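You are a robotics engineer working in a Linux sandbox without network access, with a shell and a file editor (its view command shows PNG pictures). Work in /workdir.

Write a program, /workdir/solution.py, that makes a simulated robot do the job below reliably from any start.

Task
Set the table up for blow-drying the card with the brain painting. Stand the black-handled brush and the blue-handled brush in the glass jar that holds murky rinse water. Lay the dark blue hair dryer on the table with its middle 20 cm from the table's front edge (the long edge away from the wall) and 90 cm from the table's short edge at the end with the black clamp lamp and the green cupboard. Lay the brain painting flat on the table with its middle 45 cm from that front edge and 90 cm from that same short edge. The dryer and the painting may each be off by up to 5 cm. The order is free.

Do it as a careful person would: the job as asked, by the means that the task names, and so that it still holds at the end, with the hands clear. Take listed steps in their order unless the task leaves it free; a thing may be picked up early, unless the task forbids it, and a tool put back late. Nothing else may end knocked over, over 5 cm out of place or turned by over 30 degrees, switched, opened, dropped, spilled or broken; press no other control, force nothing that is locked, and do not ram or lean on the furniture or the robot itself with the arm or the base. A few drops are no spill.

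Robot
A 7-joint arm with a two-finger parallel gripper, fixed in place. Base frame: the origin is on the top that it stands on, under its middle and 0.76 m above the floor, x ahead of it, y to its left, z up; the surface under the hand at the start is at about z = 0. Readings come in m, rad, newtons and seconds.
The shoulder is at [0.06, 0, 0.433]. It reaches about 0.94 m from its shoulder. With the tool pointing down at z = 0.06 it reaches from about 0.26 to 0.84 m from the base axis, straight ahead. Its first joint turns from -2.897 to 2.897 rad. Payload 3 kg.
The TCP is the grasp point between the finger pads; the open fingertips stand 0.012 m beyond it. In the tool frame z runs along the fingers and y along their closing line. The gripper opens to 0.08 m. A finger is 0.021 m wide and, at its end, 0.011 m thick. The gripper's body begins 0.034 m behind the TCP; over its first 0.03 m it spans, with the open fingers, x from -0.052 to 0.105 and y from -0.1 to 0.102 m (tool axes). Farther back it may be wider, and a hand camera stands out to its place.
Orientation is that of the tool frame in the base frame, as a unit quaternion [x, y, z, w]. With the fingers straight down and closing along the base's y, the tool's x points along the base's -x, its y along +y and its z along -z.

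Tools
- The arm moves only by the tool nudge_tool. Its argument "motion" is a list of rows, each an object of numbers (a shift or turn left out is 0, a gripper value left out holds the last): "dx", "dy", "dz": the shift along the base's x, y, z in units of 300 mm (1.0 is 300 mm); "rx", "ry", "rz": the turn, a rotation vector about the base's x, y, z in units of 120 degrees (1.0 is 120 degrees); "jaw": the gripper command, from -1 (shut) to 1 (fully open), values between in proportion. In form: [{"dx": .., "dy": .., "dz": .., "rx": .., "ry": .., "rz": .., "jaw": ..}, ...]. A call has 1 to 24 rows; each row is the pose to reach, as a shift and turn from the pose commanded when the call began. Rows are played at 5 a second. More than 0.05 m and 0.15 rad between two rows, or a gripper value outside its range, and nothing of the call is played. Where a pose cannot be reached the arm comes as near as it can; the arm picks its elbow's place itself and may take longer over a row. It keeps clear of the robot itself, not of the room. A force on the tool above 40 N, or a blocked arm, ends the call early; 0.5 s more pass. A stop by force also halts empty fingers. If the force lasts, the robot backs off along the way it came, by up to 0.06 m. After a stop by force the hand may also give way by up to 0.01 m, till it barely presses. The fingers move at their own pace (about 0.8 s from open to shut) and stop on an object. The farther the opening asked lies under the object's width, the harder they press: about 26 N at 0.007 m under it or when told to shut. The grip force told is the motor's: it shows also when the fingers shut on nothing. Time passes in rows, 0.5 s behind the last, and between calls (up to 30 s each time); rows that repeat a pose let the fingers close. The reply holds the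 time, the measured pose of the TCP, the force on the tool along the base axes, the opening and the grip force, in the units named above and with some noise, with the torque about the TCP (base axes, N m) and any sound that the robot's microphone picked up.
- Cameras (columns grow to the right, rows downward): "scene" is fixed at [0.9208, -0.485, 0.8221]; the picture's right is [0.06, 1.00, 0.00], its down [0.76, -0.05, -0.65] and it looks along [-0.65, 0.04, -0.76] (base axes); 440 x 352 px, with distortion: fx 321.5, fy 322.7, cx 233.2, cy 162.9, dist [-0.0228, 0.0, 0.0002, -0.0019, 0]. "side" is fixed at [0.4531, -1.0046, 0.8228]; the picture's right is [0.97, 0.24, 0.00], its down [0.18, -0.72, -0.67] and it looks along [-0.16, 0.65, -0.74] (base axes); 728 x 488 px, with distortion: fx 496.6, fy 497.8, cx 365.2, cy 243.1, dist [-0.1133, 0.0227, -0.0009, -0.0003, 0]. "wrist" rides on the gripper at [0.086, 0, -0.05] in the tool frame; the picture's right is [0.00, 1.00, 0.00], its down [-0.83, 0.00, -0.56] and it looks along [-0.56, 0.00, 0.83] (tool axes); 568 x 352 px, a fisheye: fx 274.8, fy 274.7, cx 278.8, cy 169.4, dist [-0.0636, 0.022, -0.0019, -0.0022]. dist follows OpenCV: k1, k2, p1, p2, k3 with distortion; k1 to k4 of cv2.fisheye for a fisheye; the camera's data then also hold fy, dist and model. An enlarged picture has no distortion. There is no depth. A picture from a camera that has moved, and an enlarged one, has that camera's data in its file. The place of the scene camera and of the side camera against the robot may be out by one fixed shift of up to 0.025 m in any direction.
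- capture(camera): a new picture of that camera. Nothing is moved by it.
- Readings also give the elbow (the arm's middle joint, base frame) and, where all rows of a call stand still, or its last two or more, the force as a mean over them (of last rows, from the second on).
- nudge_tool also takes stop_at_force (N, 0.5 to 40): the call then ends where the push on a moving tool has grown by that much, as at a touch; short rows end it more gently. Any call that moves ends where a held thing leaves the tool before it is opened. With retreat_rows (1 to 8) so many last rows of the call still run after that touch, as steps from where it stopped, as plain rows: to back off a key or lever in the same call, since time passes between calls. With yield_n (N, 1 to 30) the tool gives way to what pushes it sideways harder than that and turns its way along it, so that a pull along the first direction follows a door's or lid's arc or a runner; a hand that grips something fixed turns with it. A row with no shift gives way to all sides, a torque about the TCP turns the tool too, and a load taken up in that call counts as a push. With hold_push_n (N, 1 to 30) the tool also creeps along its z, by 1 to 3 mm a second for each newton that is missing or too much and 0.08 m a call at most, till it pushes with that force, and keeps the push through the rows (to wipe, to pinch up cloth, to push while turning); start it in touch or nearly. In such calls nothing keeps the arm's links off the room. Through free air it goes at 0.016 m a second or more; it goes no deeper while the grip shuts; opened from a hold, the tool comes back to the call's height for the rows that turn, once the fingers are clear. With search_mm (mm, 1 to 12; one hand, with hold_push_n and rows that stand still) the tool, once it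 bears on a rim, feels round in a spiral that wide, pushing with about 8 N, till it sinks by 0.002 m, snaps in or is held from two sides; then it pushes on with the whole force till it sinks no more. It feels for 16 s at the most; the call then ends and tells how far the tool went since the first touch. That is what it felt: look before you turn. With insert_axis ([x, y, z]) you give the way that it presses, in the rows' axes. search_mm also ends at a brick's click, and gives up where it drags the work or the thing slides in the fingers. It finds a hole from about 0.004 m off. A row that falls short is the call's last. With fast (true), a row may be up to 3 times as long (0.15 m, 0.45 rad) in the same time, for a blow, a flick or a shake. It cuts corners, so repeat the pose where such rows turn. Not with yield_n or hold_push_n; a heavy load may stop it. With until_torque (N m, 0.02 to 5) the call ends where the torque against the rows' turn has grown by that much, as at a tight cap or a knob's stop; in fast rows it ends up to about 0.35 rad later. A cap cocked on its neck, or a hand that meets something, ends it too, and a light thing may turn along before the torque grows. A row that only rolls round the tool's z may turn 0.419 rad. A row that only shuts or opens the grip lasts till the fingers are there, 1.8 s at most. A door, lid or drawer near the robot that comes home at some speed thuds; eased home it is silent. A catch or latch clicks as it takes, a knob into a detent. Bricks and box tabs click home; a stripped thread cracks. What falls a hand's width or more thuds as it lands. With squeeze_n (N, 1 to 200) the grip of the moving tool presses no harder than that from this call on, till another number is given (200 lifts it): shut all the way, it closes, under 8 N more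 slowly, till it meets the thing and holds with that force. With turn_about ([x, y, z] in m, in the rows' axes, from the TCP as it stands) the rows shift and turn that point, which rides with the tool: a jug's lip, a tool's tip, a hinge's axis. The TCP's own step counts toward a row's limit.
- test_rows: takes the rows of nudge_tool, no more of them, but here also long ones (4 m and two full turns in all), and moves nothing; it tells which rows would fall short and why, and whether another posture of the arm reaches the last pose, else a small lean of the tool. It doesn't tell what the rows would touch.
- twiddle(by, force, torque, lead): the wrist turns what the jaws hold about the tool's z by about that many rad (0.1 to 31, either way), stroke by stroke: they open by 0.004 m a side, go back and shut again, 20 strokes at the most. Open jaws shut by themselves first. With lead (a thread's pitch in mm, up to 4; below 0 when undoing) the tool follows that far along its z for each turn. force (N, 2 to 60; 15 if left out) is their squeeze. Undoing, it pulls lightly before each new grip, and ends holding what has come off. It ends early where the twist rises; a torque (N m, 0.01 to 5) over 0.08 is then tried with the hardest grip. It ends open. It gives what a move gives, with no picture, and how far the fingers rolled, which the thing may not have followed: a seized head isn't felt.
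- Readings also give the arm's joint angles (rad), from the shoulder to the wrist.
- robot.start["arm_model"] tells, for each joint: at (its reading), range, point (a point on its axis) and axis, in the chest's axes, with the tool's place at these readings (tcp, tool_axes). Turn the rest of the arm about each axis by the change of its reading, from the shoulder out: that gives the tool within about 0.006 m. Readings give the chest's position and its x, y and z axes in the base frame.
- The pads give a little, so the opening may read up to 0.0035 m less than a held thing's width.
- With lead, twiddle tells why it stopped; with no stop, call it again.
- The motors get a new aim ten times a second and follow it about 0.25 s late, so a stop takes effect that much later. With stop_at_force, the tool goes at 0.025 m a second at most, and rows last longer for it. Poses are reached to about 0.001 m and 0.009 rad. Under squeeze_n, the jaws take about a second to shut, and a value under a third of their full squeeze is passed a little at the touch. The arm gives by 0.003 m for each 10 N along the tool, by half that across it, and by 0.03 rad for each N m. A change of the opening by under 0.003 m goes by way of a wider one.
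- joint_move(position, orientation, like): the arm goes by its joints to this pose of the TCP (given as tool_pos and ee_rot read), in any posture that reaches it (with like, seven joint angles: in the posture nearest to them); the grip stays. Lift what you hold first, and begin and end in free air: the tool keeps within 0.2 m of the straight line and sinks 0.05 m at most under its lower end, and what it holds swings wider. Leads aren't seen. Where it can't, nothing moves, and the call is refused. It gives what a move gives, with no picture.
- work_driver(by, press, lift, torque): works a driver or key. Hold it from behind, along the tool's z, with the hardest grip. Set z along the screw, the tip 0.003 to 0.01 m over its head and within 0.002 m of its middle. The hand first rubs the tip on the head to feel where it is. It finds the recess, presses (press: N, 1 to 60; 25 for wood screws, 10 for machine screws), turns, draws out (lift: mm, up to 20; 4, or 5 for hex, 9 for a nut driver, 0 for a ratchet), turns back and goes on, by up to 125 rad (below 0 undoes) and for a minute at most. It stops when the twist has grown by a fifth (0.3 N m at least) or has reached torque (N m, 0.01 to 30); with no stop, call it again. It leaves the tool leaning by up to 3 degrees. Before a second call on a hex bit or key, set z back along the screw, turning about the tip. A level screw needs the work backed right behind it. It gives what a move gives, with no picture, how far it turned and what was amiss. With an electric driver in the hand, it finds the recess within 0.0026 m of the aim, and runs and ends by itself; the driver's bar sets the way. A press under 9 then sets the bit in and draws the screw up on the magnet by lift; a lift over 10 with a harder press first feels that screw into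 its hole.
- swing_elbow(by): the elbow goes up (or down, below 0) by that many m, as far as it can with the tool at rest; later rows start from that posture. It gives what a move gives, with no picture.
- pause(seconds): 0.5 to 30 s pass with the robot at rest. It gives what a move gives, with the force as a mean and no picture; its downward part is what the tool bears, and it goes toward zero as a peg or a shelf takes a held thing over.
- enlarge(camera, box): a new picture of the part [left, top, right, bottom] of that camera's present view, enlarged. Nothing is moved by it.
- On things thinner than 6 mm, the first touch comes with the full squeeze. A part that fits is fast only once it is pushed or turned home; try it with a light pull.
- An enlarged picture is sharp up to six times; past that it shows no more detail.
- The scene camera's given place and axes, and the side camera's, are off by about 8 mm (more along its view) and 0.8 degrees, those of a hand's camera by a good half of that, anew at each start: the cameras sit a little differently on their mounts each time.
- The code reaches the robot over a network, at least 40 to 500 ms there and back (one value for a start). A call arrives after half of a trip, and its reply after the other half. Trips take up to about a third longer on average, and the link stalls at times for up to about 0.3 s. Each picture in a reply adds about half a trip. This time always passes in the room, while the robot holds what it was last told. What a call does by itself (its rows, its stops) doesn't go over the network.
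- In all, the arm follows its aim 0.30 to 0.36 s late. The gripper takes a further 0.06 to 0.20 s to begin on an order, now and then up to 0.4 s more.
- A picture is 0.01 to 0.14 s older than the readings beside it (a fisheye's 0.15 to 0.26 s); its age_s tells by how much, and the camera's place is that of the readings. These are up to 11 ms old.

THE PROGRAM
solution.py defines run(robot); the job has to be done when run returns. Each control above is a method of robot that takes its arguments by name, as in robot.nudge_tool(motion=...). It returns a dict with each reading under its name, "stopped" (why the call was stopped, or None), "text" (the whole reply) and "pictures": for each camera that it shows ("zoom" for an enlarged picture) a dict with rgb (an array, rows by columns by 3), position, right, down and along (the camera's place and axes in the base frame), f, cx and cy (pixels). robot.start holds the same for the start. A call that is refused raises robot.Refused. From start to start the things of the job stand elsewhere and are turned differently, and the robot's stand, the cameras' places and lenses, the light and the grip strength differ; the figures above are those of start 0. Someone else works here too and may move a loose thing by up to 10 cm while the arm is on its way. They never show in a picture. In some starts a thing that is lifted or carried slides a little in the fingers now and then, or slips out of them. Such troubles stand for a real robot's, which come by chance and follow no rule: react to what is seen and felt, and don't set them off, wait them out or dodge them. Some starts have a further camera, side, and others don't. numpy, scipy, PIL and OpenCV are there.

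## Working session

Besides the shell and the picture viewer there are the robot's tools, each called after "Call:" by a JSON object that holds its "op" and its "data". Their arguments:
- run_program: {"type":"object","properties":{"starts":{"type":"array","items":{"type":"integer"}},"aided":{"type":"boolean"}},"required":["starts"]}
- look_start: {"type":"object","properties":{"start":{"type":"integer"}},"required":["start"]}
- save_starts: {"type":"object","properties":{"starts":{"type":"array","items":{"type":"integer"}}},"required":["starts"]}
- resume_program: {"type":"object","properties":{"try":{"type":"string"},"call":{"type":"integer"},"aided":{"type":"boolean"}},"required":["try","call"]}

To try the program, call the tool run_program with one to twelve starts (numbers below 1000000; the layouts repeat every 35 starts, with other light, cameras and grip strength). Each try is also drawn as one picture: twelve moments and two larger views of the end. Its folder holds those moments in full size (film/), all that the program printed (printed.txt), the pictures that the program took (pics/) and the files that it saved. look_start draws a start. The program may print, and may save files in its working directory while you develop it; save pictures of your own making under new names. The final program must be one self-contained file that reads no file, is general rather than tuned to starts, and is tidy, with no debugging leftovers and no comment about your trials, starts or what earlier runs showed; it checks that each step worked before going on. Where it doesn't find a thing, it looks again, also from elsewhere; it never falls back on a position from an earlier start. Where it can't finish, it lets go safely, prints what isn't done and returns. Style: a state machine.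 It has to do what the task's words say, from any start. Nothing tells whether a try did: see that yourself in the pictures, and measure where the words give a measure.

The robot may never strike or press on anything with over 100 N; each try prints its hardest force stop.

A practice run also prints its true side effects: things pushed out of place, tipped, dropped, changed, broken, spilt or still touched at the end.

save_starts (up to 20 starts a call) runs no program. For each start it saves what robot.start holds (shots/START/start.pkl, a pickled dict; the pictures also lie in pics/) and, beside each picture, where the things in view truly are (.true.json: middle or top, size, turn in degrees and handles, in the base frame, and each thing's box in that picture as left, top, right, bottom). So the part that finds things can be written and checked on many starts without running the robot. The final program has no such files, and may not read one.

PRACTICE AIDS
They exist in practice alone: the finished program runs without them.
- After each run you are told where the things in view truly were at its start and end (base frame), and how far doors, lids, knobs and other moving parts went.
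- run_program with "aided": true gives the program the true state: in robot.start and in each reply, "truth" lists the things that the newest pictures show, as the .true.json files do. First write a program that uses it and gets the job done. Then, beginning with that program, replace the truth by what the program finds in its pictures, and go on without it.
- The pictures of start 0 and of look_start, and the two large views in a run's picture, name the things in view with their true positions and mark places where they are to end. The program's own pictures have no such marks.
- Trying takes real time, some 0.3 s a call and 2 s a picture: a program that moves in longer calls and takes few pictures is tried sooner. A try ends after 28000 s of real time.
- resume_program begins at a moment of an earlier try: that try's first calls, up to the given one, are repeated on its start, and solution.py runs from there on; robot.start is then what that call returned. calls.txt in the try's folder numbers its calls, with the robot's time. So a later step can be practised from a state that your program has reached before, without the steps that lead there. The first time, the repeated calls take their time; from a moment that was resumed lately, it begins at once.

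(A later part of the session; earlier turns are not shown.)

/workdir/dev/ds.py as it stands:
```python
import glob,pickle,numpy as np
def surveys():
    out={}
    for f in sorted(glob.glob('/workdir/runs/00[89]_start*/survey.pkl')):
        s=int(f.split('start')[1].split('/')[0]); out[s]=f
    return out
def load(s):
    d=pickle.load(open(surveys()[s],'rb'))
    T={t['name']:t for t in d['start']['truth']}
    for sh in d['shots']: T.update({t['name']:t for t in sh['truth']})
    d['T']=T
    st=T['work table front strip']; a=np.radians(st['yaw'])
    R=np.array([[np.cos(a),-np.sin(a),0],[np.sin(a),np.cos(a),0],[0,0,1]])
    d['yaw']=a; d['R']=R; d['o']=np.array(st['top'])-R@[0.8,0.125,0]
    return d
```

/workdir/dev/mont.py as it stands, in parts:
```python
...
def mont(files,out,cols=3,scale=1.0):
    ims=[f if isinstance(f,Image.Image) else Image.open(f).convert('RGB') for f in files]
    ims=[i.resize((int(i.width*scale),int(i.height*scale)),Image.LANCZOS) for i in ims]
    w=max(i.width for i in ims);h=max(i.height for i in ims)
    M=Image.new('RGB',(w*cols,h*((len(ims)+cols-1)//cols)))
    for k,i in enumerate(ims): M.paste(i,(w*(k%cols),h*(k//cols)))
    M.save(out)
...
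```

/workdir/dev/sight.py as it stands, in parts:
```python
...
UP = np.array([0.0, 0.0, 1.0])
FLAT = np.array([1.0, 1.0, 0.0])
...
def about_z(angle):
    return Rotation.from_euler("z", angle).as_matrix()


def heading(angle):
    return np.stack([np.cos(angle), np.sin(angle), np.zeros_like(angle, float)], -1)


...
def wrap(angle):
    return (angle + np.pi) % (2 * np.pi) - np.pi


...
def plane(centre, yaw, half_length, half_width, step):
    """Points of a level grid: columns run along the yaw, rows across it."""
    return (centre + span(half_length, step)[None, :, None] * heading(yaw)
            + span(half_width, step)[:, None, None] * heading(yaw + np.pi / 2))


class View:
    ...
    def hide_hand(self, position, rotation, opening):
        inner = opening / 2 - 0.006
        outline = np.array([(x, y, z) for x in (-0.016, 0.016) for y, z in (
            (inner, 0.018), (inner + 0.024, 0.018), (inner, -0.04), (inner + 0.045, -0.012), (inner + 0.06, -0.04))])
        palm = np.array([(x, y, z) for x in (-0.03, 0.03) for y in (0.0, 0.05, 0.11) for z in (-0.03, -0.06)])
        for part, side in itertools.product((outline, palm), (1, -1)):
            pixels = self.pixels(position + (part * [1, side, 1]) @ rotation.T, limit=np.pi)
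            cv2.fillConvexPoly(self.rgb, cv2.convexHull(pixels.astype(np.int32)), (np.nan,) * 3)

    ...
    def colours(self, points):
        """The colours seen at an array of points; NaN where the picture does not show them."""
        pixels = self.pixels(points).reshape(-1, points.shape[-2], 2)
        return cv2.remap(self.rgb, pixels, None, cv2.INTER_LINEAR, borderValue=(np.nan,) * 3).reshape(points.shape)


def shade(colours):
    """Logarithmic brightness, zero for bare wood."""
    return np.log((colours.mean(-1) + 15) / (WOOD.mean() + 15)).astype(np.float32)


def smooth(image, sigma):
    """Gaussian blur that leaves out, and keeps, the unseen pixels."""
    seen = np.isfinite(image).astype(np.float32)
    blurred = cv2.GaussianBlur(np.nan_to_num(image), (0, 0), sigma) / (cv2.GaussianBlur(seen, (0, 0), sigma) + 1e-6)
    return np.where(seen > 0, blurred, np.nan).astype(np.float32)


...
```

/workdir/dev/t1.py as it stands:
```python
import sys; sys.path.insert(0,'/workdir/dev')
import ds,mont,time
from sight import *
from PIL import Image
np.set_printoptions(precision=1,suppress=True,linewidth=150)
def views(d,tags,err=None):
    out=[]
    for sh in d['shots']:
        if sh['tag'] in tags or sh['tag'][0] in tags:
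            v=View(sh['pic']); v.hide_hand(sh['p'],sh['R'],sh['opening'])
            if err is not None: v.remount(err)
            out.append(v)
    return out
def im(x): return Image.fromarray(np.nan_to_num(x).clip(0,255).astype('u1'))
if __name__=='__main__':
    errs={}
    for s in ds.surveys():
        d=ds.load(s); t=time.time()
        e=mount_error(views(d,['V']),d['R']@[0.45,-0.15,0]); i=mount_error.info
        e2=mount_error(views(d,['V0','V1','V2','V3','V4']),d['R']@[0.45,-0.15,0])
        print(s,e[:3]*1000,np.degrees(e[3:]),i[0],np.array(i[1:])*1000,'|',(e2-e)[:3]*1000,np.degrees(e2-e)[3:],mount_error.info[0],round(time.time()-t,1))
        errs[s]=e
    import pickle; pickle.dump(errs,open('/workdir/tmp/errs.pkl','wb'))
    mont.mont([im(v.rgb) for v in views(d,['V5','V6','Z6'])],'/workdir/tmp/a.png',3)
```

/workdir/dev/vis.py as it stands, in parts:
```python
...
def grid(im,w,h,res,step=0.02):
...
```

View /workdir/tmp/a.png

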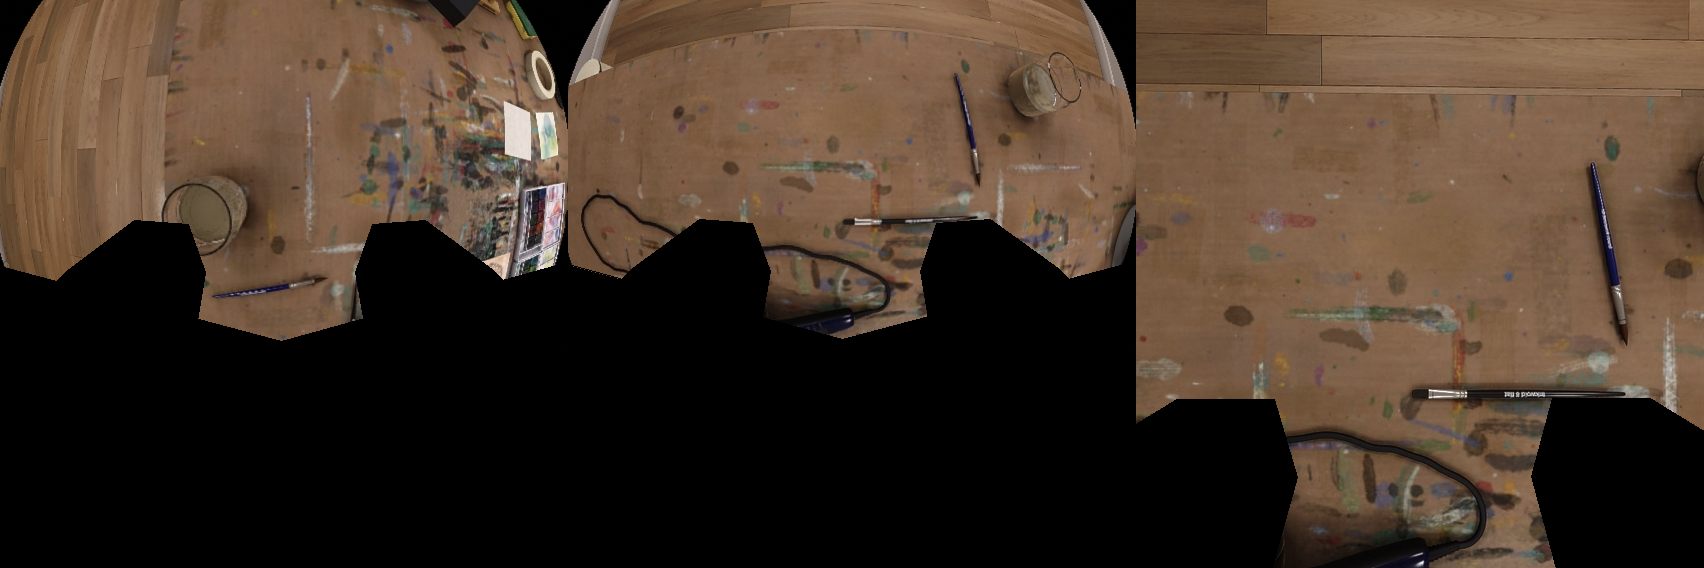

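```bash
cd /workdir; python3 - <<'EOF'
import re
s=open('dev/sight.py').read()
old=s[s.index("        inner = opening / 2 - 0.006"):s.index("        for part, side in")]
new='''        outline = np.array([(x, opening / 2 + y, z) for x in (-0.013, 0.013) for y, z in (
            (-0.003, 0.015), (0.014, 0.015), (-0.003, -0.04), (0.03, -0.014), (0.04, -0.04))])
        palm = np.array([(x, y, z) for x in (-0.02, 0.02) for y in (0.0, 0.05, 0.11) for z in (-0.032, -0.06)])
'''
s=s.replace(old,new)
open('dev/sight.py','w').write(s)
EOF
cat > dev/t2.py <<'EOF'
from t1 import *
import pickle
errs=pickle.load(open('/workdir/tmp/errs.pkl','rb'))
ims=[]
for s in [0,2,55,56]:
    d=ds.load(s); V=views(d,['V0','V1','V2','V3','V4'],errs[s])
    g=plane(d['o']+d['R']@[0.4,0.1,0],d['yaw'],0.65,0.3,0.003)
    M=[smooth(shade(v.colours(g)),0.8) for v in V]
    G=np.array([np.gradient(m) for m in M])
    mag=np.linalg.norm(G,axis=1)
    n=np.isfinite(mag).sum(0)
    with warnings.catch_warnings():
        warnings.simplefilter('ignore')
        mn=np.where(n>=2,np.nanmin(mag,0),0)
        H=np.array([m-smooth(m,5) for m in M])
        num=np.nansum(H,0)**2-np.nansum(H**2,0); den=(n-1).clip(0)*np.nansum(H**2,0)
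        C=cv2.GaussianBlur(num,(0,0),3)/(cv2.GaussianBlur(den.astype('f4'),(0,0),3)+1e-5)
        ims+=[im(np.nanmean([v.colours(g) for v in V],0)[::-1]*1.3),im(mn[::-1]*6000).convert('RGB'),im(C[::-1]*128+128).convert('RGB')]
ims+=[im(v.rgb).resize((434,269)) for v in V[:3]]
mont.mont(ims,'/workdir/tmp/a.png',3,1.3)
EOF
cd dev; python3 t2.py
```

```text
(no output)
```

View /workdir/tmp/a.png

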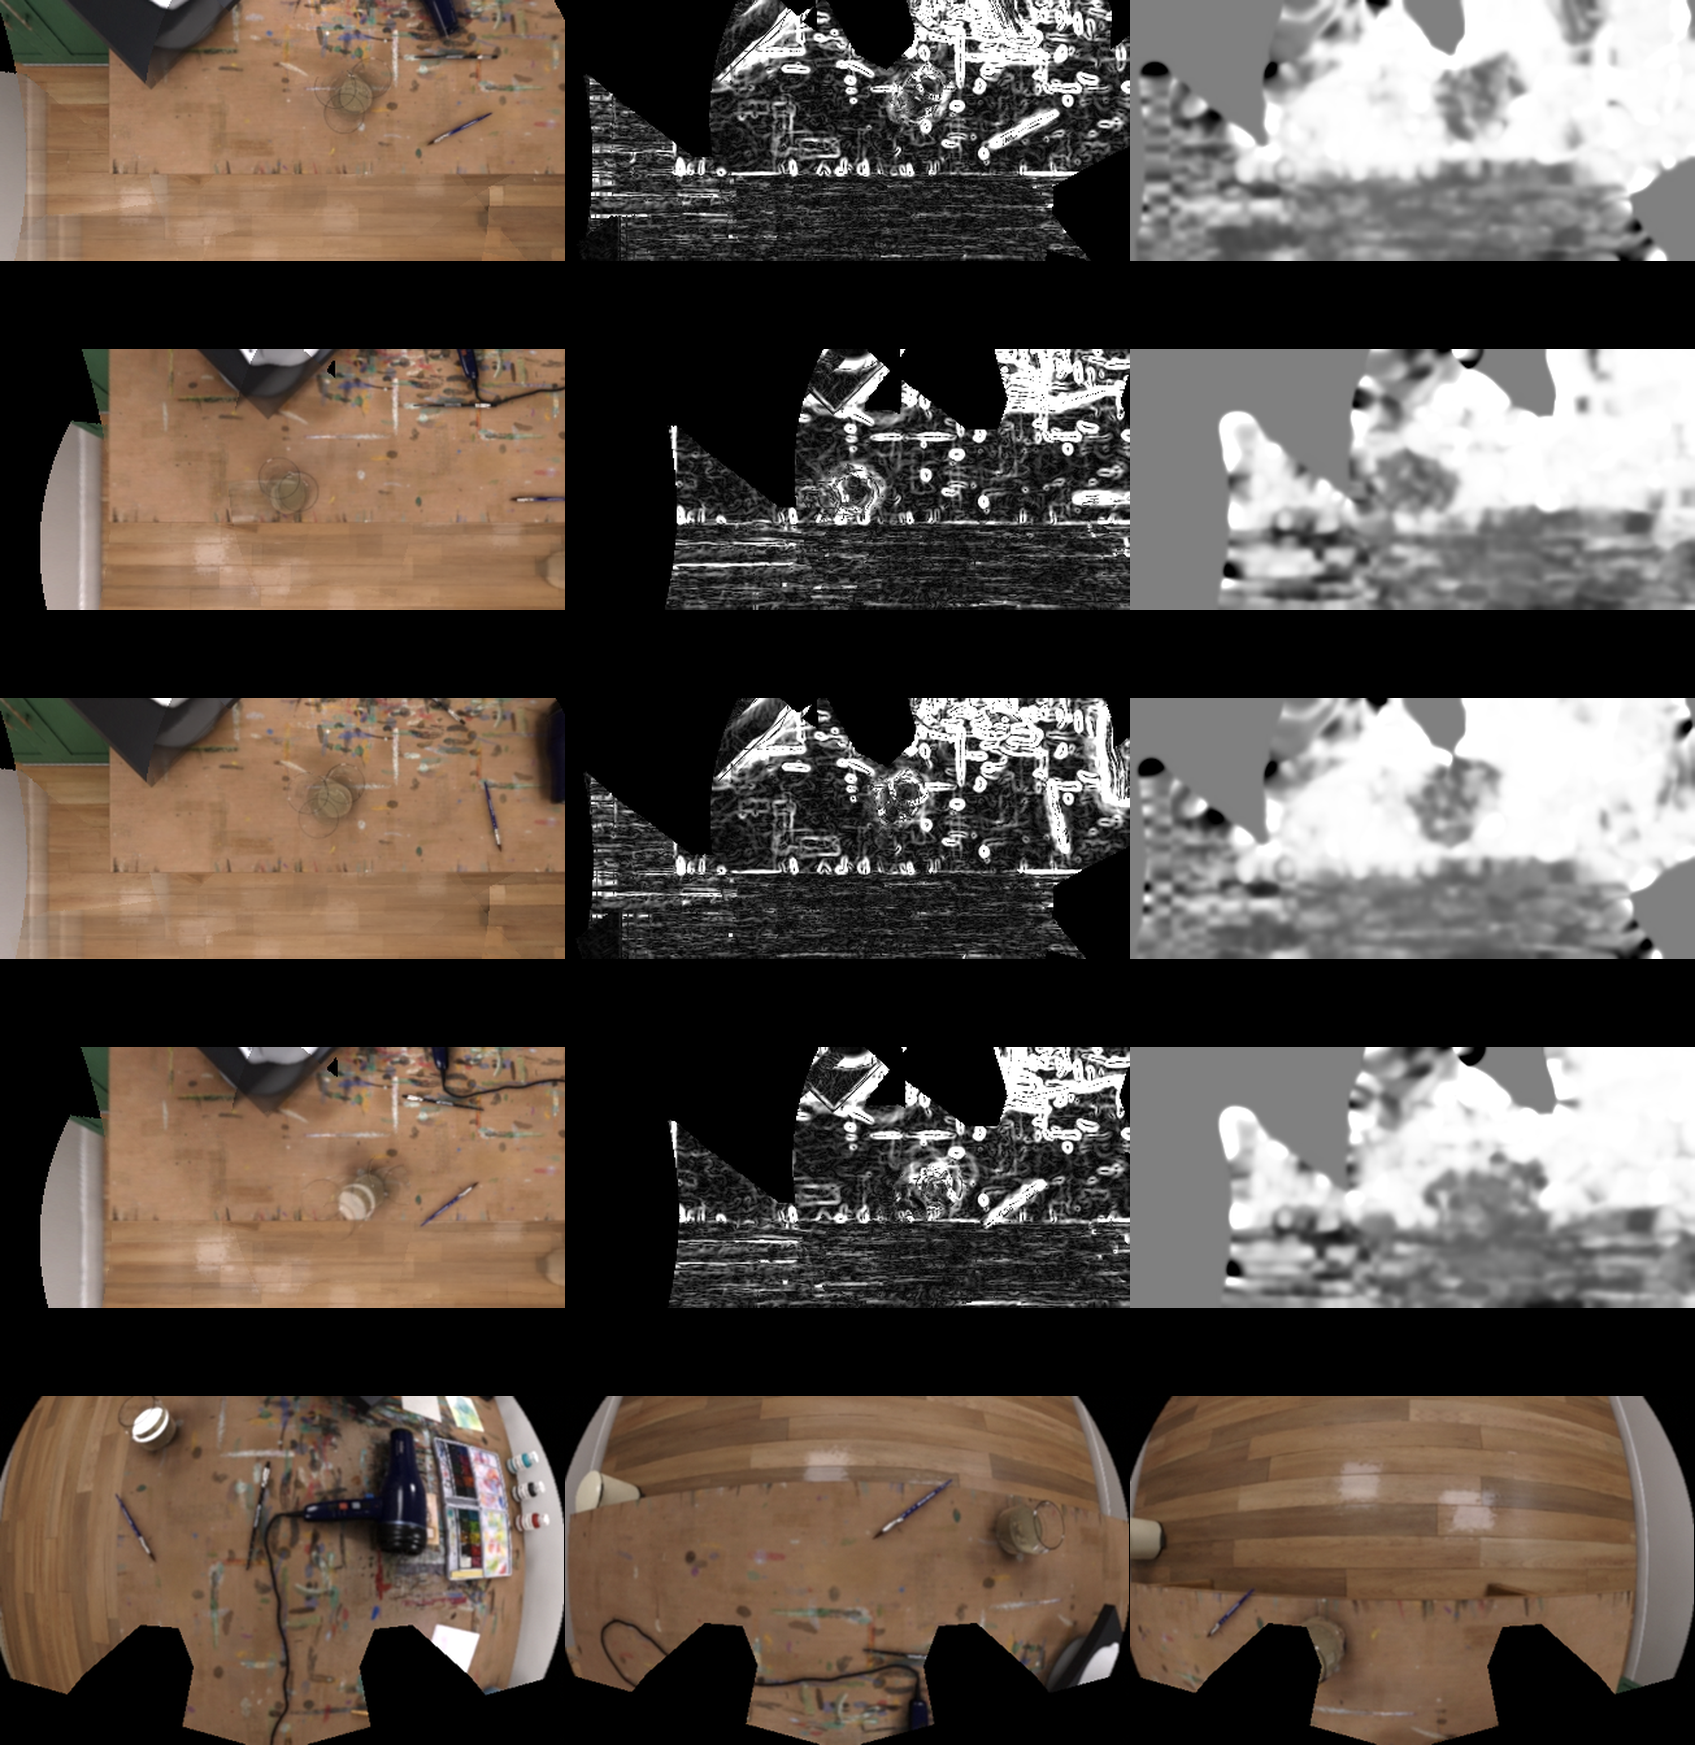

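```bash
cd /workdir; cat > dev/t3.py <<'EOF'
from t1 import *
import pickle
errs=pickle.load(open('/workdir/tmp/errs.pkl','rb'))
np.set_printoptions(precision=0,suppress=True,linewidth=170)
ims=[];ims2=[]
for s in ds.surveys():
    d=ds.load(s); V=views(d,['Z','V'],errs[s]); T=d['T']; out=[]
    def med(P):
        c=np.array([np.median(v.colours(P[None])[0],0) for v in V]); return np.nanmedian(c,0)
    t=T['hair dryer']; R=about_z(np.radians(t['yaw'])); c=np.array(t['centre'])
    out.append(('dry',med(c+np.array([[x,0.071,0.02] for x in np.linspace(-.08,.06,30)])@R.T)))
    for n,L,h in [('flat brush',.192,.144),('round brush',.168,.114)]:
        t=T[n]; b=heading(np.radians(t['yaw'])); c=np.array(t['centre'])
        out.append((n[:2],med(c+b*np.linspace(-L/2+.03,-L/2+h,30)[:,None]),med(c+b*np.linspace(-L/2+h,-L/2+h+.034,30)[:,None])))
        g=plane(c,np.radians(t['yaw']),0.11,0.012,0.0006)
        for v in V:
            x=v.colours(g)
            if np.isfinite(x).mean()>0.9 and s in (0,3,46,55) and v.lens['f']>300: ims.append(im(x*1.3))
    j=np.array(T['rinse water jar']['centre'])*FLAT
    out.append(('jar',med(j+UP*0.056+heading(np.linspace(0,6,30))*0.015)))
    print(s,*[' '.join(str(x) for x in o) for o in out])
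    if s in (0,3,56,57):
      for v in V:
        x=v.colours(plane(j+UP*0.105,0,0.07,0.07,0.0008))
        if np.isfinite(x).mean()>0.7: ims2.append(im(x*1.3))
mont.mont(ims,'/workdir/tmp/a.png',4,1.1)
mont.mont(ims2,'/workdir/tmp/b.png',8,1)
A=Image.open('/workdir/tmp/a.png');B=Image.open('/workdir/tmp/b.png');C=Image.new('RGB',(max(A.width,B.width),A.height+B.height));C.paste(A,(0,0));C.paste(B,(0,A.height));C.save('/workdir/tmp/a.png')
EOF
cd dev; python3 -W ignore t3.py
```

```text
0 dry [13. 13. 30.] fl [49. 46. 46.] [132. 124. 115.] ro [58. 51. 78.] [139. 125. 119.] jar [101.  86.  64.]
2 dry [14. 14. 35.] fl [52. 46. 44.] [147. 140. 134.] ro [62. 53. 83.] [173. 161. 152.] jar [112.  97.  74.]
3 dry [12. 11. 27.] fl [67. 59. 56.] [193. 186. 178.] ro [44. 40. 57.] [140. 129. 123.] jar [105.  89.  64.]
41 dry [13. 13. 31.] fl [51. 42. 41.] [132. 122. 114.] ro [57. 48. 72.] [145. 133. 127.] jar [103.  87.  63.]
44 dry [11. 11. 27.] fl [58. 54. 55.] [159. 151. 147.] ro [67. 57. 88.] [138. 124. 117.] jar [104.  89.  65.]
46 dry [25. 24. 41.] fl [28. 25. 22.] [122. 109.  99.] ro [39. 34. 60.] [130. 117. 108.] jar [106.  91.  67.]
48 dry [16. 15. 30.] fl [51. 44. 43.] [112. 102.  97.] ro [70. 63. 94.] [159. 146. 140.] jar [103.  89.  65.]
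51 dry [11. 12. 28.] fl [62. 56. 54.] [144. 131. 123.] ro [48. 45. 73.] [138. 128. 120.] jar [101.  87.  64.]
55 dry [21. 20. 31.] fl [61. 55. 50.] [132. 118. 105.] ro [59. 55. 83.] [150. 138. 127.] jar [103.  88.  64.]
56 dry [16. 15. 36.] fl [72. 70. 73.] [172. 164. 162.] ro [82. 75. 94.] [161. 150. 144.] jar [106.  91.  68.]
57 dry [12. 12. 32.] fl [30. 26. 25.] [176. 170. 166.] ro [51. 49. 77.] [178. 169. 162.] jar [103.  88.  66.]
58 dry [16. 15. 33.] fl [62. 59. 58.] [125. 114. 105.] ro [51. 45. 70.] [116. 101.  92.] jar [106.  90.  66.]
```

View /workdir/tmp/a.png

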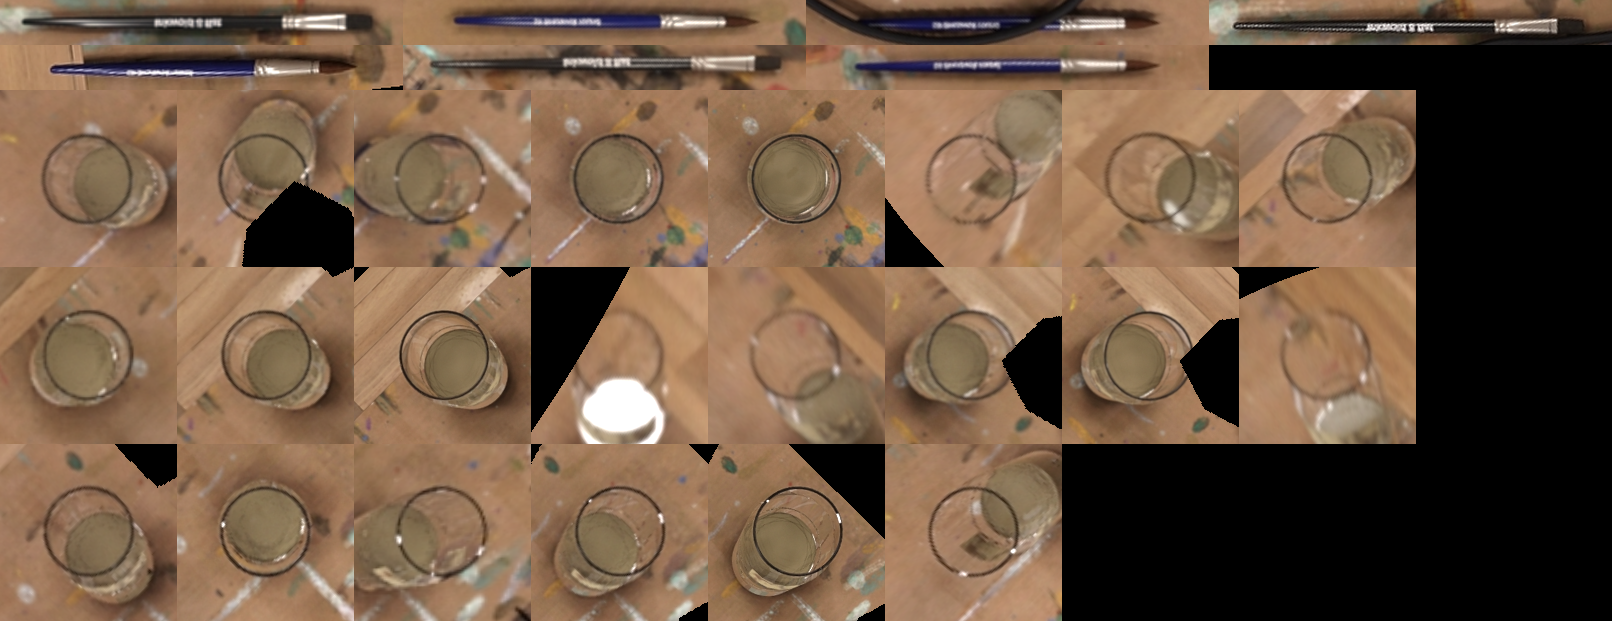

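```bash
cd /workdir; cat >> dev/sight.py <<'EOF'


def ramp(value, zero, one):
    return np.clip((value - zero) / (one - zero), 0.0, 1.0)


def average(values, axis=-1, unseen=0.0):
    """Mean of the seen values; `unseen` where there are none."""
    seen = np.isfinite(values).sum(axis)
    return np.where(seen > 0, np.nansum(values, axis) / np.maximum(seen, 1), unseen)


class Chart:
    """A feature of the views, laid out on a level plane, with the nearest and steepest views counting most."""

    def __init__(self, views, feature, area, height, step):
        centre, self.yaw, half_length, half_width = area
        self.step = step
        self.grid = plane(centre * FLAT + height * UP, self.yaw, half_length, half_width, step)
        total, weights = 0.0, 0.0
        for view in views:
            values = feature(view.colours(self.grid))
            distance = np.linalg.norm(self.grid - view.place, axis=-1)
            weight = np.where(np.isfinite(values), (view.lens["f"] * (view.place[2] - height) ** 2 / distance ** 3) ** 2, 0)
            total, weights = total + weight * np.nan_to_num(values), weights + weight
        self.map = np.where(weights > 0, total / (weights + 1e-9), np.nan).astype(np.float32)

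    def under(self, poses, x, y):
        """The values at the points (x, y) of a thing's own frame, for each of its poses (x, y, yaw)."""
        origin = (poses[:, :2] - self.grid[0, 0, :2]) @ about_z(self.yaw)[:2, :2]
        turn = np.exp(1j * (poses[:, 2:] - self.yaw))
        at = ((origin[:, :1] + 1j * origin[:, 1:] + turn * (x + 1j * y)) / self.step).astype(np.complex64)
        return cv2.remap(self.map, at.real.copy(), at.imag.copy(), cv2.INTER_LINEAR, borderValue=np.nan)

    def seeds(self, least, stride):
        return self.grid[::stride, ::stride, :2][self.map[::stride, ::stride] > least]


@dataclass
class Sighting:
    place: np.ndarray
    yaw: float
    score: float


def best_pose(score, seeds, yaws, shift, turn):
    """The best of the poses (seed, yaw), refined on ever finer grids."""
    poses = np.column_stack([np.repeat(seeds, len(yaws), 0), np.tile(yaws, len(seeds))])
    if not len(poses):
        return Sighting(np.zeros(3), 0.0, -1.0)
    scores = np.concatenate([score(poses[i:i + 8000]) for i in range(0, len(poses), 8000)])
    poses = poses[np.argsort(-scores)[:20]]
    steps = np.array(list(itertools.product((0, -1, 1), repeat=3))) * [shift, shift, turn]
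    for scale in (1, 1, 0.5, 0.5, 0.25, 0.25, 0.12):
        trials = poses[:, None] + scale * steps
        scores = score(trials.reshape(-1, 3)).reshape(len(poses), -1)
        poses = trials[np.arange(len(poses)), scores.argmax(1)]
    x, y, yaw = poses[scores.max(1).argmax()]
    return Sighting(np.array([x, y, 0.0]), wrap(yaw), scores.max())


@dataclass(frozen=True)
class Brush:
    name: str
    length: float
    handle: float
    blue: bool


BRUSHES = (Brush("blue-handled brush", 0.168, 0.114, True), Brush("black-handled brush", 0.192, 0.144, False))
FERRULE = 0.034
BARREL_X = np.array([-0.117, -0.08, -0.05, -0.03, -0.01, 0.01, 0.03, 0.08, 0.105, 0.117])
BARREL_RADIUS = np.array([0.022, 0.0245, 0.027, 0.031, 0.037, 0.042, 0.044, 0.046, 0.044, 0.03])
BARREL_HEIGHT = 0.0445
DRYER_HANDLE = np.array([[0.044, -0.03, -0.004], [0.064, -0.145, -0.03]])
JAR_RADIUS, JAR_MOUTH, JAR_HEIGHT, WATER_HEIGHT = 0.04, 0.035, 0.105, 0.057
CARD_SIDE = 0.10


def lacquer(colours):
    """Black or navy lacquer, with its lettering and highlights rubbed out."""
    red = np.nan_to_num(colours[..., 0], nan=255.0)
    red = cv2.morphologyEx(red, cv2.MORPH_OPEN, np.ones((3, 3)))
    return ramp(red, 85, 40) + 0 * colours[..., 0]


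def navy(colours):
    red, green, blue = np.moveaxis(colours, -1, 0)
    return ramp(blue - np.maximum(red, green), 3, 14)


def metal(colours):
    red, green, blue = np.moveaxis(colours, -1, 0)
    return ramp(blue, 72, 115) * ramp(np.abs(red - blue - 12), 40, 25)


def find_brushes(views, area):
    """Each brush lying in the area: a dark handle of its colour, a bright ferrule and dark bristles in one line."""
    dark, blue, bright = (Chart(views, feature, area, 0.004, 0.0015) for feature in (lacquer, navy, metal))

    def ridge(chart, poses, start, end, count):
        x = np.linspace(start, end, count)
        left, right = (chart.under(poses, x, side) for side in (-0.008, 0.008))
        return average(chart.under(poses, x, 0.0) - (left + right) / 2)

    def match(brush, poses):
        butt, neck, tip = -brush.length / 2, brush.handle - brush.length / 2, brush.length / 2
        handle = ridge(dark, poses, butt + 0.004, neck - 0.003, 16)
        ferrule = ridge(bright, poses, neck + 0.002, neck + FERRULE - 0.002, 6)
        bristles = ridge(dark, poses, neck + FERRULE + 0.004, tip - 0.005, 2)
        beyond = ridge(dark, poses, butt - 0.02, butt - 0.005, 3)
        tint = average(blue.under(poses, np.linspace(butt + 0.02, neck - 0.003, 8), 0.0))
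        colour = ramp(tint, 0.1, 0.4) if brush.blue else ramp(tint, 0.5, 0.2)
        body = np.sqrt(handle.clip(0) * (ferrule + 0.05).clip(0))
        return body * (0.5 + 0.5 * colour) + 0.2 * handle + 0.1 * bristles - 0.1 * beyond.clip(0)

    spots = dark.map - smooth(dark.map, 5)
    seeds = dark.grid[::2, ::2, :2][spots[::2, ::2] > 0.25]
    return {brush: best_pose(lambda poses: match(brush, poses), seeds, np.radians(np.arange(0, 360, 4)), 0.002, 0.03)
            for brush in BRUSHES}


def find_dryer(views, area):
    """The middle of the dryer's barrel and its yaw from nozzle to rear, and the side that its handle is on."""
    dark = Chart(views, lambda colours: ramp(colours[..., 0], 65, 35), area, BARREL_HEIGHT, 0.002)
    x = np.linspace(-0.11, 0.10, 15)
    radius = np.interp(x, BARREL_X, BARREL_RADIUS)
    grip = DRYER_HANDLE[0] + np.linspace(0.3, 0.95, 6)[:, None] * (DRYER_HANDLE[1] - DRYER_HANDLE[0])

    def outline(margin, side):
        ends = np.array([-0.012, 0.0, 0.012])
        return (np.concatenate([x, x, grip[:, 0] - 0.015 - margin, grip[:, 0] + 0.015 + margin,
                                [BARREL_X[0] - margin] * 3, [BARREL_X[-1] + margin] * 3]),
                np.concatenate([radius + margin, -radius - margin, side * grip[:, 1], side * grip[:, 1], ends, ends]))

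    def match(poses, side):
        inside = sum(np.nan_to_num(dark.under(poses, *outline(-margin, side)), nan=0.3) for margin in (0.003, 0.011))
        outside = sum(np.nan_to_num(dark.under(poses, *outline(margin, side)), nan=0.3) for margin in (0.003, 0.011))
        return (inside - outside).mean(1) / 2

    seeds = dark.grid[::3, ::3, :2][smooth(dark.map, 8)[::3, ::3] > 0.85]
    found = [(best_pose(lambda poses: match(poses, side), seeds, np.radians(np.arange(0, 360, 8)), 0.004, 0.06), side)
             for side in (1, -1)]
    return max(found, key=lambda pair: pair[0].score)


def find_jar(views, area):
    """The jar whose rim shows as a thin dark ring above opaque olive water."""
    def thin_line(colours):
        level = shade(colours)
        closed = cv2.morphologyEx(np.nan_to_num(level), cv2.MORPH_CLOSE, np.ones((5, 5)))
        return ramp(closed - level, 0.03, 0.3)

    def murk(colours):
        red, green, blue = np.moveaxis(smooth(colours, 1.5) + 1, -1, 0)
        return ramp(np.abs(red / green - 1.17), 0.1, 0.04) * ramp(np.abs(green / blue - 1.35), 0.2, 0.08)

    rim, water = Chart(views, thin_line, area, JAR_HEIGHT, 0.0015), Chart(views, murk, area, WATER_HEIGHT, 0.003)
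    ring = np.exp(2j * np.pi * np.arange(36) / 36)

    def circle(chart, poses, radius):
        return np.nan_to_num(chart.under(poses, radius * ring.real, radius * ring.imag)).mean(1)

    def match(poses):
        line = circle(rim, poses, JAR_MOUTH) - (circle(rim, poses, JAR_MOUTH - 0.005) + circle(rim, poses, JAR_MOUTH + 0.005)) / 2
        return line.clip(0) * ramp(circle(water, poses, 0.012) + circle(water, poses, 0.024), 0.0, 1.2)

    return best_pose(match, water.grid[..., :2][smooth(water.map, 5) > 0.2], np.zeros(1), 0.0015, 0.0)


def find_card(views, area):
    """The beige square with a line drawing in its middle."""
    def beige(colours):
        red, green, blue = np.moveaxis(cv2.dilate(np.nan_to_num(colours), np.ones((3, 3))) + 1, -1, 0)
        return ramp(green, 125, 155) * ramp(red / blue, 1.1, 1.2) * ramp(red / green, 1.02, 1.07) + 0 * colours[..., 0]

    paper = Chart(views, beige, area, 0.001, 0.002)
    along = np.linspace(-1, 1, 8, endpoint=False)
    square = np.concatenate([(along + 1j) * 1j ** k for k in range(4)])

    def border(poses, half):
        return np.nan_to_num(paper.under(poses, half * square.real, half * square.imag)).mean(1)

    def match(poses):
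        inside = np.mean([border(poses, half) for half in (0.015, 0.03, 0.042, CARD_SIDE / 2 - 0.002)], 0)
        return inside - (border(poses, CARD_SIDE / 2 + 0.004) + border(poses, CARD_SIDE / 2 + 0.01)) / 2

    seeds = paper.grid[::2, ::2, :2][smooth(paper.map, 10)[::2, ::2] > 0.3]
    return best_pose(match, seeds, np.radians(np.arange(0, 90, 6)), 0.003, 0.05)
EOF
cat > dev/t4.py <<'EOF'
from t1 import *
import pickle
errs=pickle.load(open('/workdir/tmp/errs.pkl','rb'))
np.set_printoptions(precision=0,suppress=True,linewidth=170)
def err(S,t,off=np.zeros(3),per=360):
    y=np.radians(t.get('yaw',0)); R=about_z(y); e=(S.place-np.array(t['centre'])-R@off)@R
    return '%.2f [%4.0f %4.0f] %4.0f'%(S.score,e[0]*1000,e[1]*1000,(np.degrees(S.yaw-y)+per/2)%per-per/2)
for s in ds.surveys():
    d=ds.load(s); V=views(d,sys.argv[1].split(','),errs[s]); T=d['T']
    area=(d['o']+d['R']@[0.78,0.35,0],d['yaw'],0.52,0.37)
    t=[time.time()]
    B=find_brushes(V,area); t.append(time.time()); D,side=find_dryer(V,area); t.append(time.time()); J=find_jar(V,area); t.append(time.time()); C=find_card(V,area); t.append(time.time())
    print('%2d'%s,'blue',err(B[BRUSHES[0]],T['round brush']),'| black',err(B[BRUSHES[1]],T['flat brush']),'| dry',err(D,T['hair dryer'],np.array([0,.071,0])),side,'| jar',err(J,T['rinse water jar'])[:-5],'| card',err(C,T['brain painting'],per=90),np.round(np.diff(t),1).tolist())
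EOF
cd dev; python3 t4.py V0,V5,V6,V7
```

```text
 0 blue 1.04 [   0   -2]    1 | black 0.80 [ 289  308]  159 | dry 0.48 [   4    3]   -1 1 | jar 0.86 [   0   -1] | card 0.66 [   1    2]  -43 [4.6, 0.5, 0.9, 0.4]
 2 blue 1.14 [  -1   -3]    1 | black 0.92 [ 224 -212] -178 | dry 0.58 [   1    0]    2 1 | jar 0.53 [  -0    1] | card 0.63 [  -4    2]  -44 [4.6, 0.6, 0.8, 0.5]
 3 blue 0.77 [  -6   -0]    1 | black 0.69 [-268  249]  -11 | dry 0.45 [  10   -2]    2 1 | jar 0.85 [  -1    0] | card 0.87 [  -1   -0]  -42 [4.0, 0.5, 0.8, 0.5]
41 blue 0.93 [   2    1]   -0 | black 0.68 [ -68   -2]   -0 | dry 0.59 [   5    1]   -1 1 | jar 0.84 [   0   -1] | card 0.79 [  -4    1]  -45 [3.8, 0.5, 0.8, 0.5]
44 blue 0.94 [  -1    1]   -0 | black 0.75 [ -66   -1]   -0 | dry 0.53 [   6   -0]   -1 1 | jar 0.84 [  -0    2] | card 0.84 [   2    3]  -39 [4.3, 0.4, 0.7, 0.5]
46 blue 0.96 [  -0   -0]   -0 | black 0.84 [-216 -169]   82 | dry 0.62 [   4    0]    0 1 | jar 0.87 [   1   -1] | card 0.86 [  -1    0]  -44 [5.6, 0.6, 0.8, 0.6]
48 blue 1.01 [  -1    2]   -1 | black 1.00 [ 346  317]  124 | dry 0.55 [   6   -6]    1 1 | jar 0.86 [   2    1] | card 0.62 [   3    3]  -41 [5.0, 0.6, 0.8, 0.5]
51 blue 1.03 [  -1    1]   -1 | black 0.91 [  -0   -0]   -1 | dry 0.63 [   5    2]   -0 1 | jar 0.57 [   0   -1] | card 0.89 [  -1   -2]  -42 [5.1, 0.8, 0.8, 0.5]
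55 blue 0.98 [  -0    1]   -1 | black 0.83 [ 269 -116]  -40 | dry 0.49 [  10   -3]   -5 1 | jar 0.88 [   2   -0] | card 0.70 [  -3   -2]  -44 [3.6, 0.5, 0.8, 0.6]
56 blue 0.86 [  -3    2]   -1 | black 0.81 [ -39  238] -135 | dry 0.47 [   4    1]    1 1 | jar 0.75 [  -0   -1] | card 0.32 [ -23   25]  -22 [4.4, 0.6, 0.7, 0.4]
57 blue 1.17 [  -1   -0]    0 | black 0.93 [  -1   -1]    1 | dry 0.52 [   3   -1]   -2 1 | jar 0.87 [   1    1] | card 0.83 [  -3   -2]  -44 [5.3, 0.7, 0.8, 0.5]
58 blue 0.94 [  -2    0]    1 | black 0.73 [ -49    0] -179 | dry 0.47 [   2  -12]   -5 -1 | jar 0.86 [   1   -0] | card 0.85 [  -3   -1]  -44 [5.3, 0.6, 0.8, 0.5]
```

```bash
cd /workdir; cat > dev/t5.py <<'EOF'
from t1 import *
import pickle
errs=pickle.load(open('/workdir/tmp/errs.pkl','rb'))
ims=[]
for s in [int(a) for a in sys.argv[2:]]:
    d=ds.load(s); V=views(d,sys.argv[1].split(','),errs[s]); T=d['T']
    area=(d['o']+d['R']@[0.78,0.35,0],d['yaw'],0.52,0.37)
    M=[Chart(V,f,area,0.004,0.0015).map for f in (metal,lacquer,navy)]
    ims.append(im(np.stack(M,-1)[::-1]*255))
    D=Chart(V,lambda c:ramp(c[...,0],65,35),area,BARREL_HEIGHT,0.0015).map
    ims.append(im(D[::-1]*255).convert('RGB'))
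mont.mont(ims,'/workdir/tmp/a.png',2,1.1)
EOF
cd dev; python3 t5.py V0,V5,V6,V7 0 41 58
```

```text
(no output)
```

View /workdir/tmp/a.png

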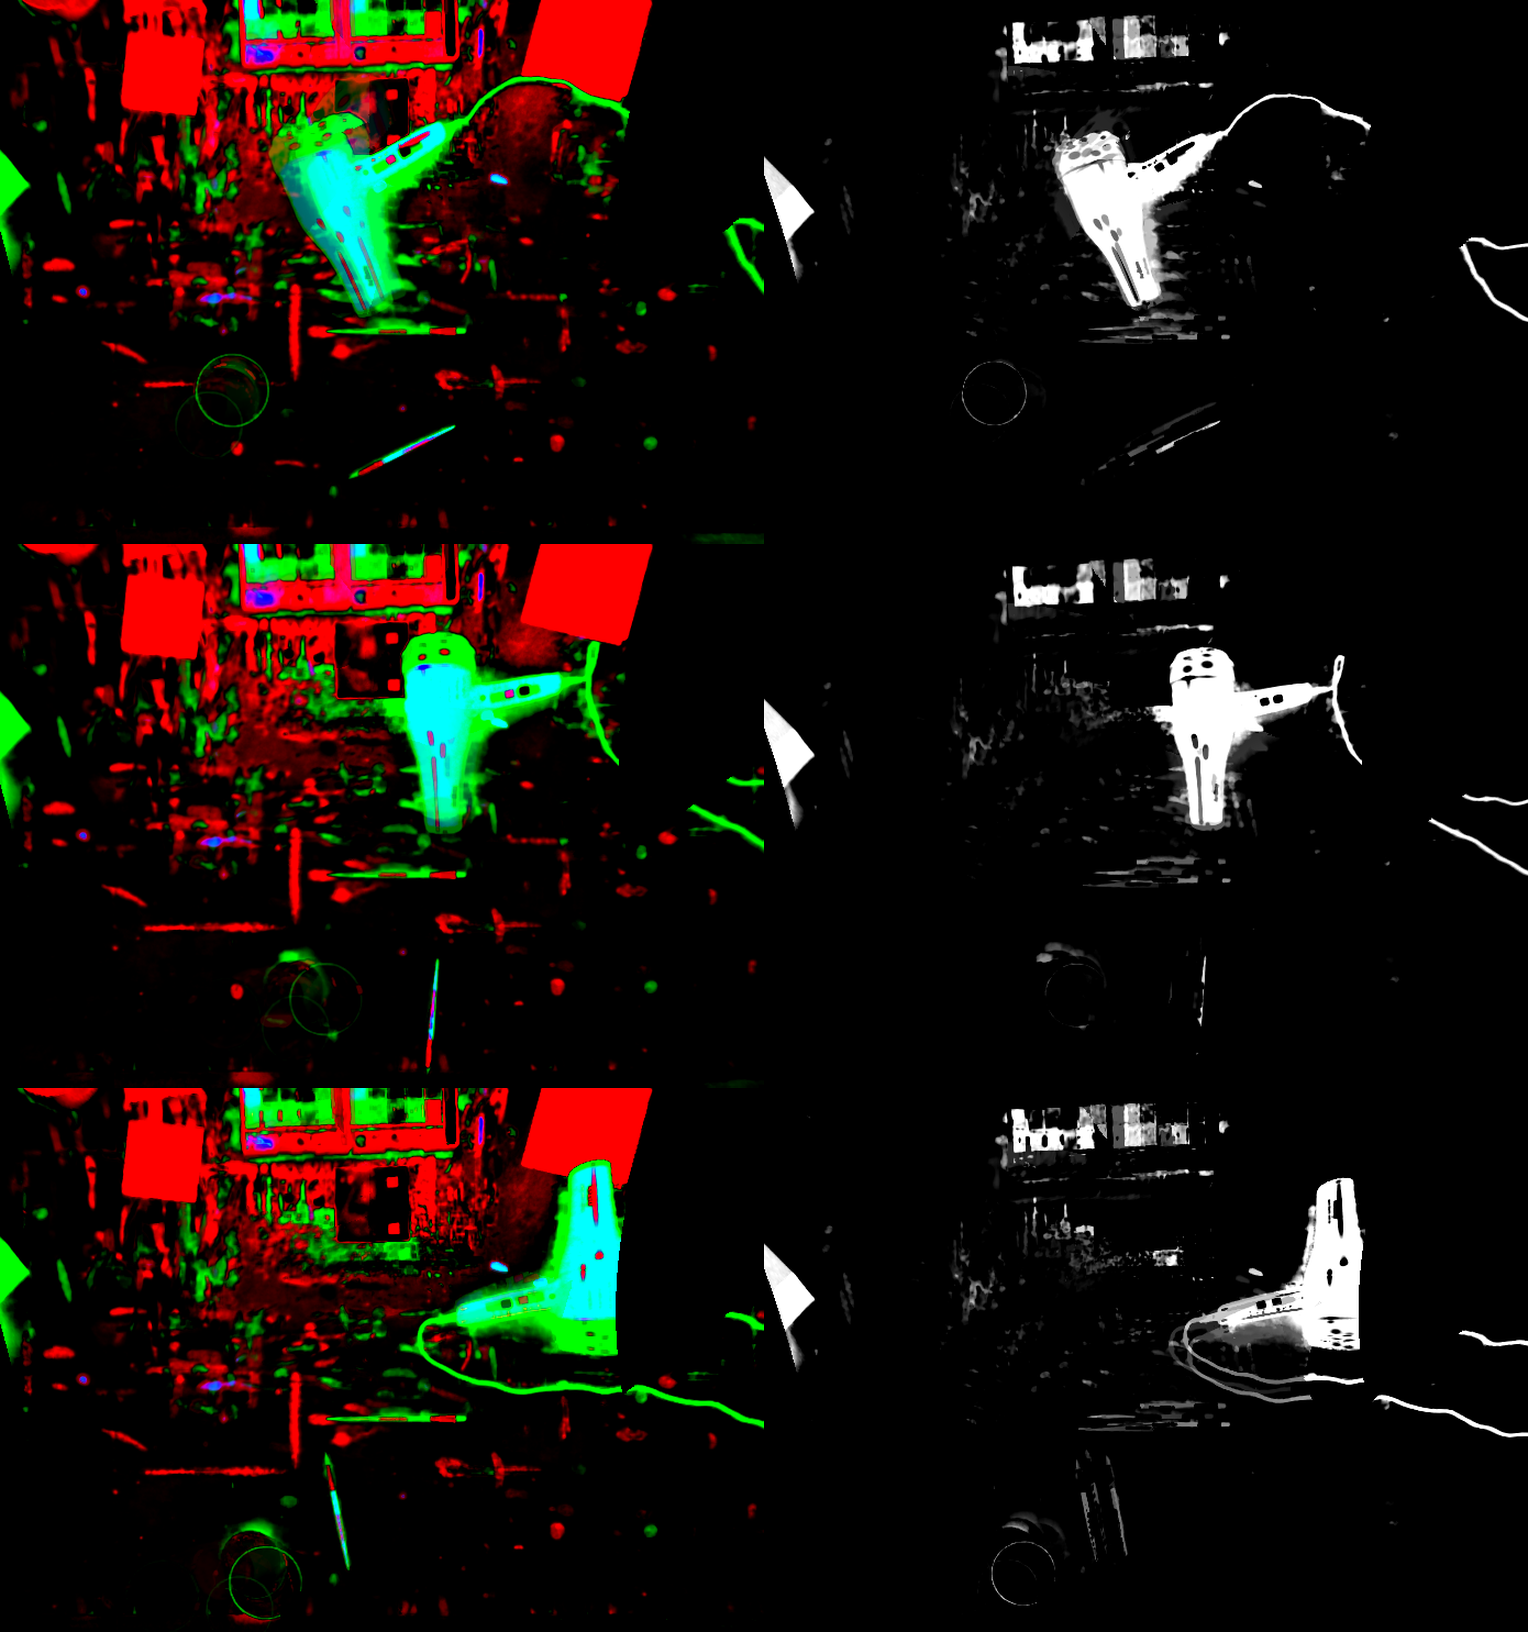

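```bash
cd /workdir; python3 - <<'EOF'
s=open('dev/sight.py').read()
old=s[s.index("def lacquer(colours):"):s.index("def navy(colours):")]
new='''def lacquer(colours):
    """Black or navy lacquer, with its lettering and highlights rubbed out; shadows on the wood stay brown."""
    plain = cv2.morphologyEx(np.nan_to_num(colours, nan=255.0), cv2.MORPH_OPEN, np.ones((5, 5)))
    red, blue = plain[..., 0], plain[..., 2]
    return ramp(red + 1.5 * np.maximum(red - blue, 0), 100, 50) + 0 * colours[..., 0]


'''
s=s.replace(old,new)
s=s.replace("return average(chart.under(poses, x, 0.0) - (left + right) / 2)","return np.nan_to_num(chart.under(poses, x, 0.0) - (left + right) / 2).mean(1)")
s=s.replace("(Chart(views, feature, area, 0.004, 0.0015) for","(Chart(views, feature, area, 0.004, 0.00125) for")
s=s.replace("""    spots = dark.map - smooth(dark.map, 5)
    seeds = dark.grid[::2, ::2, :2][spots[::2, ::2] > 0.25]""","""    spots = dark.map - smooth(dark.map, 5)
    seeds = dark.grid[::3, ::3, :2][spots[::3, ::3] > 0.25]""")
s=s.replace("""    dark = Chart(views, lambda colours: ramp(colours[..., 0], 65, 35), area, BARREL_HEIGHT, 0.002)""","""    def plastic(colours):
        red, blue = colours[..., 0], colours[..., 2]
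        return ramp(red, 100, 60) * ramp(blue - 0.85 * red, -3, 2)

    dark = Chart(views, plastic, area, BARREL_HEIGHT, 0.002)""")
open('dev/sight.py','w').write(s)
EOF
cat > dev/t4.py <<'EOF'
from t1 import *
import pickle,sight
errs=pickle.load(open('/workdir/tmp/errs.pkl','rb'))
np.set_printoptions(precision=0,suppress=True,linewidth=170)
def err(S,t,off=np.zeros(3),per=360):
    y=np.radians(t.get('yaw',0)); R=about_z(y); e=(S.place-np.array(t['centre'])-R@off)@R
    return '%.2f [%4.0f %4.0f] %4.0f'%(S.score,e[0]*1000,e[1]*1000,(np.degrees(S.yaw-y)+per/2)%per-per/2)
bp=sight.best_pose; second=[]
def bp2(score,seeds,yaws,shift,turn):
    S=bp(score,seeds,yaws,shift,turn)
    far=np.linalg.norm(seeds-S.place[:2],axis=1)>0.04
    F=bp(score,seeds[far],yaws,shift,turn); second.append(round(float(F.score),2)); return S
sight.best_pose=bp2
for s in ds.surveys():
    d=ds.load(s); V=views(d,sys.argv[1].split(','),errs[s]); W=views(d,sys.argv[2].split(','),errs[s]); T=d['T']
    area=(d['o']+d['R']@[0.78,0.35,0],d['yaw'],0.52,0.37); second.clear()
    B=find_brushes(V,area);  D,side=find_dryer(W,area); J=find_jar(W,area);C=find_card(W,area)
    print('%2d'%s,'blue',err(B[BRUSHES[0]],T['round brush']),'| black',err(B[BRUSHES[1]],T['flat brush']),'| dry',err(D,T['hair dryer'],np.array([0,.071,0])),side,'| jar %.2f card %.2f'%(J.score,C.score),second)
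EOF
cd dev; python3 t4.py Z Z,V0,V5,V6,V7
```

```text
 0 blue 1.16 [  -0   -1]    0 | black 1.12 [  -4    1]    0 | dry 0.62 [   1    4]    1 1 | jar 0.79 card 0.70 [0.81, 0.84, 0.3, 0.4, 0.11, 0.51]
 2 blue 1.19 [  -2   -3]    0 | black 1.05 [  -2    2]   -0 | dry 0.67 [   1    1]    2 1 | jar 0.57 card 0.68 [0.76, 0.95, 0.28, 0.34, 0.17, 0.6]
 3 blue 0.86 [  -2   -0]   -0 | black 0.65 [-267  247]  -11 | dry 0.60 [   1    1]    2 1 | jar 0.80 card 0.86 [0.64, 0.61, 0.29, 0.41, 0.14, 0.5]
41 blue 1.15 [  -2    0]   -0 | black 1.14 [  -1   -1]   -1 | dry 0.66 [   5    1]   -2 1 | jar 0.81 card 0.79 [0.82, 0.84, 0.33, 0.37, 0.11, 0.52]
44 blue 1.21 [  -1    1]   -0 | black 1.09 [  -0   -1]    1 | dry 0.58 [   6    0]   -1 1 | jar 0.80 card 0.82 [0.84, 0.85, 0.42, 0.39, 0.1, 0.5]
46 blue 1.13 [   1   -0]   -1 | black 1.01 [  -4    1]   -1 | dry 0.65 [   2   -1]    1 1 | jar 0.78 card 0.81 [0.71, 0.82, 0.3, 0.39, 0.16, 0.53]
48 blue 1.16 [  -1    1]   -1 | black 0.88 [  -2   -0]   -1 | dry 0.63 [  12   -7]    0 1 | jar 0.84 card 0.58 [0.7, 0.74, 0.38, 0.36, 0.08, 0.37]
51 blue 1.21 [  -1    1]   -0 | black 1.11 [   0   -1]   -1 | dry 0.62 [  12    2]   -1 1 | jar 0.72 card 0.87 [0.79, 0.79, 0.27, 0.34, 0.21, 0.51]
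55 blue 1.14 [  -2   -0]   -1 | black 0.96 [  -1   -0]    0 | dry 0.59 [   6    1]   -3 1 | jar 0.84 card 0.45 [0.84, 0.79, 0.31, 0.38, 0.15, 0.37]
56 blue 1.04 [  -3    3]   -1 | black 0.94 [   1   -0]    1 | dry 0.59 [   2    2]    1 1 | jar 0.77 card 0.36 [0.67, 0.74, 0.35, 0.39, 0.11, 0.25]
57 blue 1.20 [  -2   -1]   -0 | black 1.09 [  -3   -1]    2 | dry 0.59 [   5   -2]   -4 1 | jar 0.81 card 0.85 [0.75, 0.86, 0.37, 0.39, 0.13, 0.51]
58 blue 0.94 [  -1    1]   -0 | black 1.17 [  -2    1]    0 | dry 0.63 [   1    1]    2 1 | jar 0.81 card 0.86 [0.67, 0.9, 0.3, 0.35, 0.13, 0.51]
```

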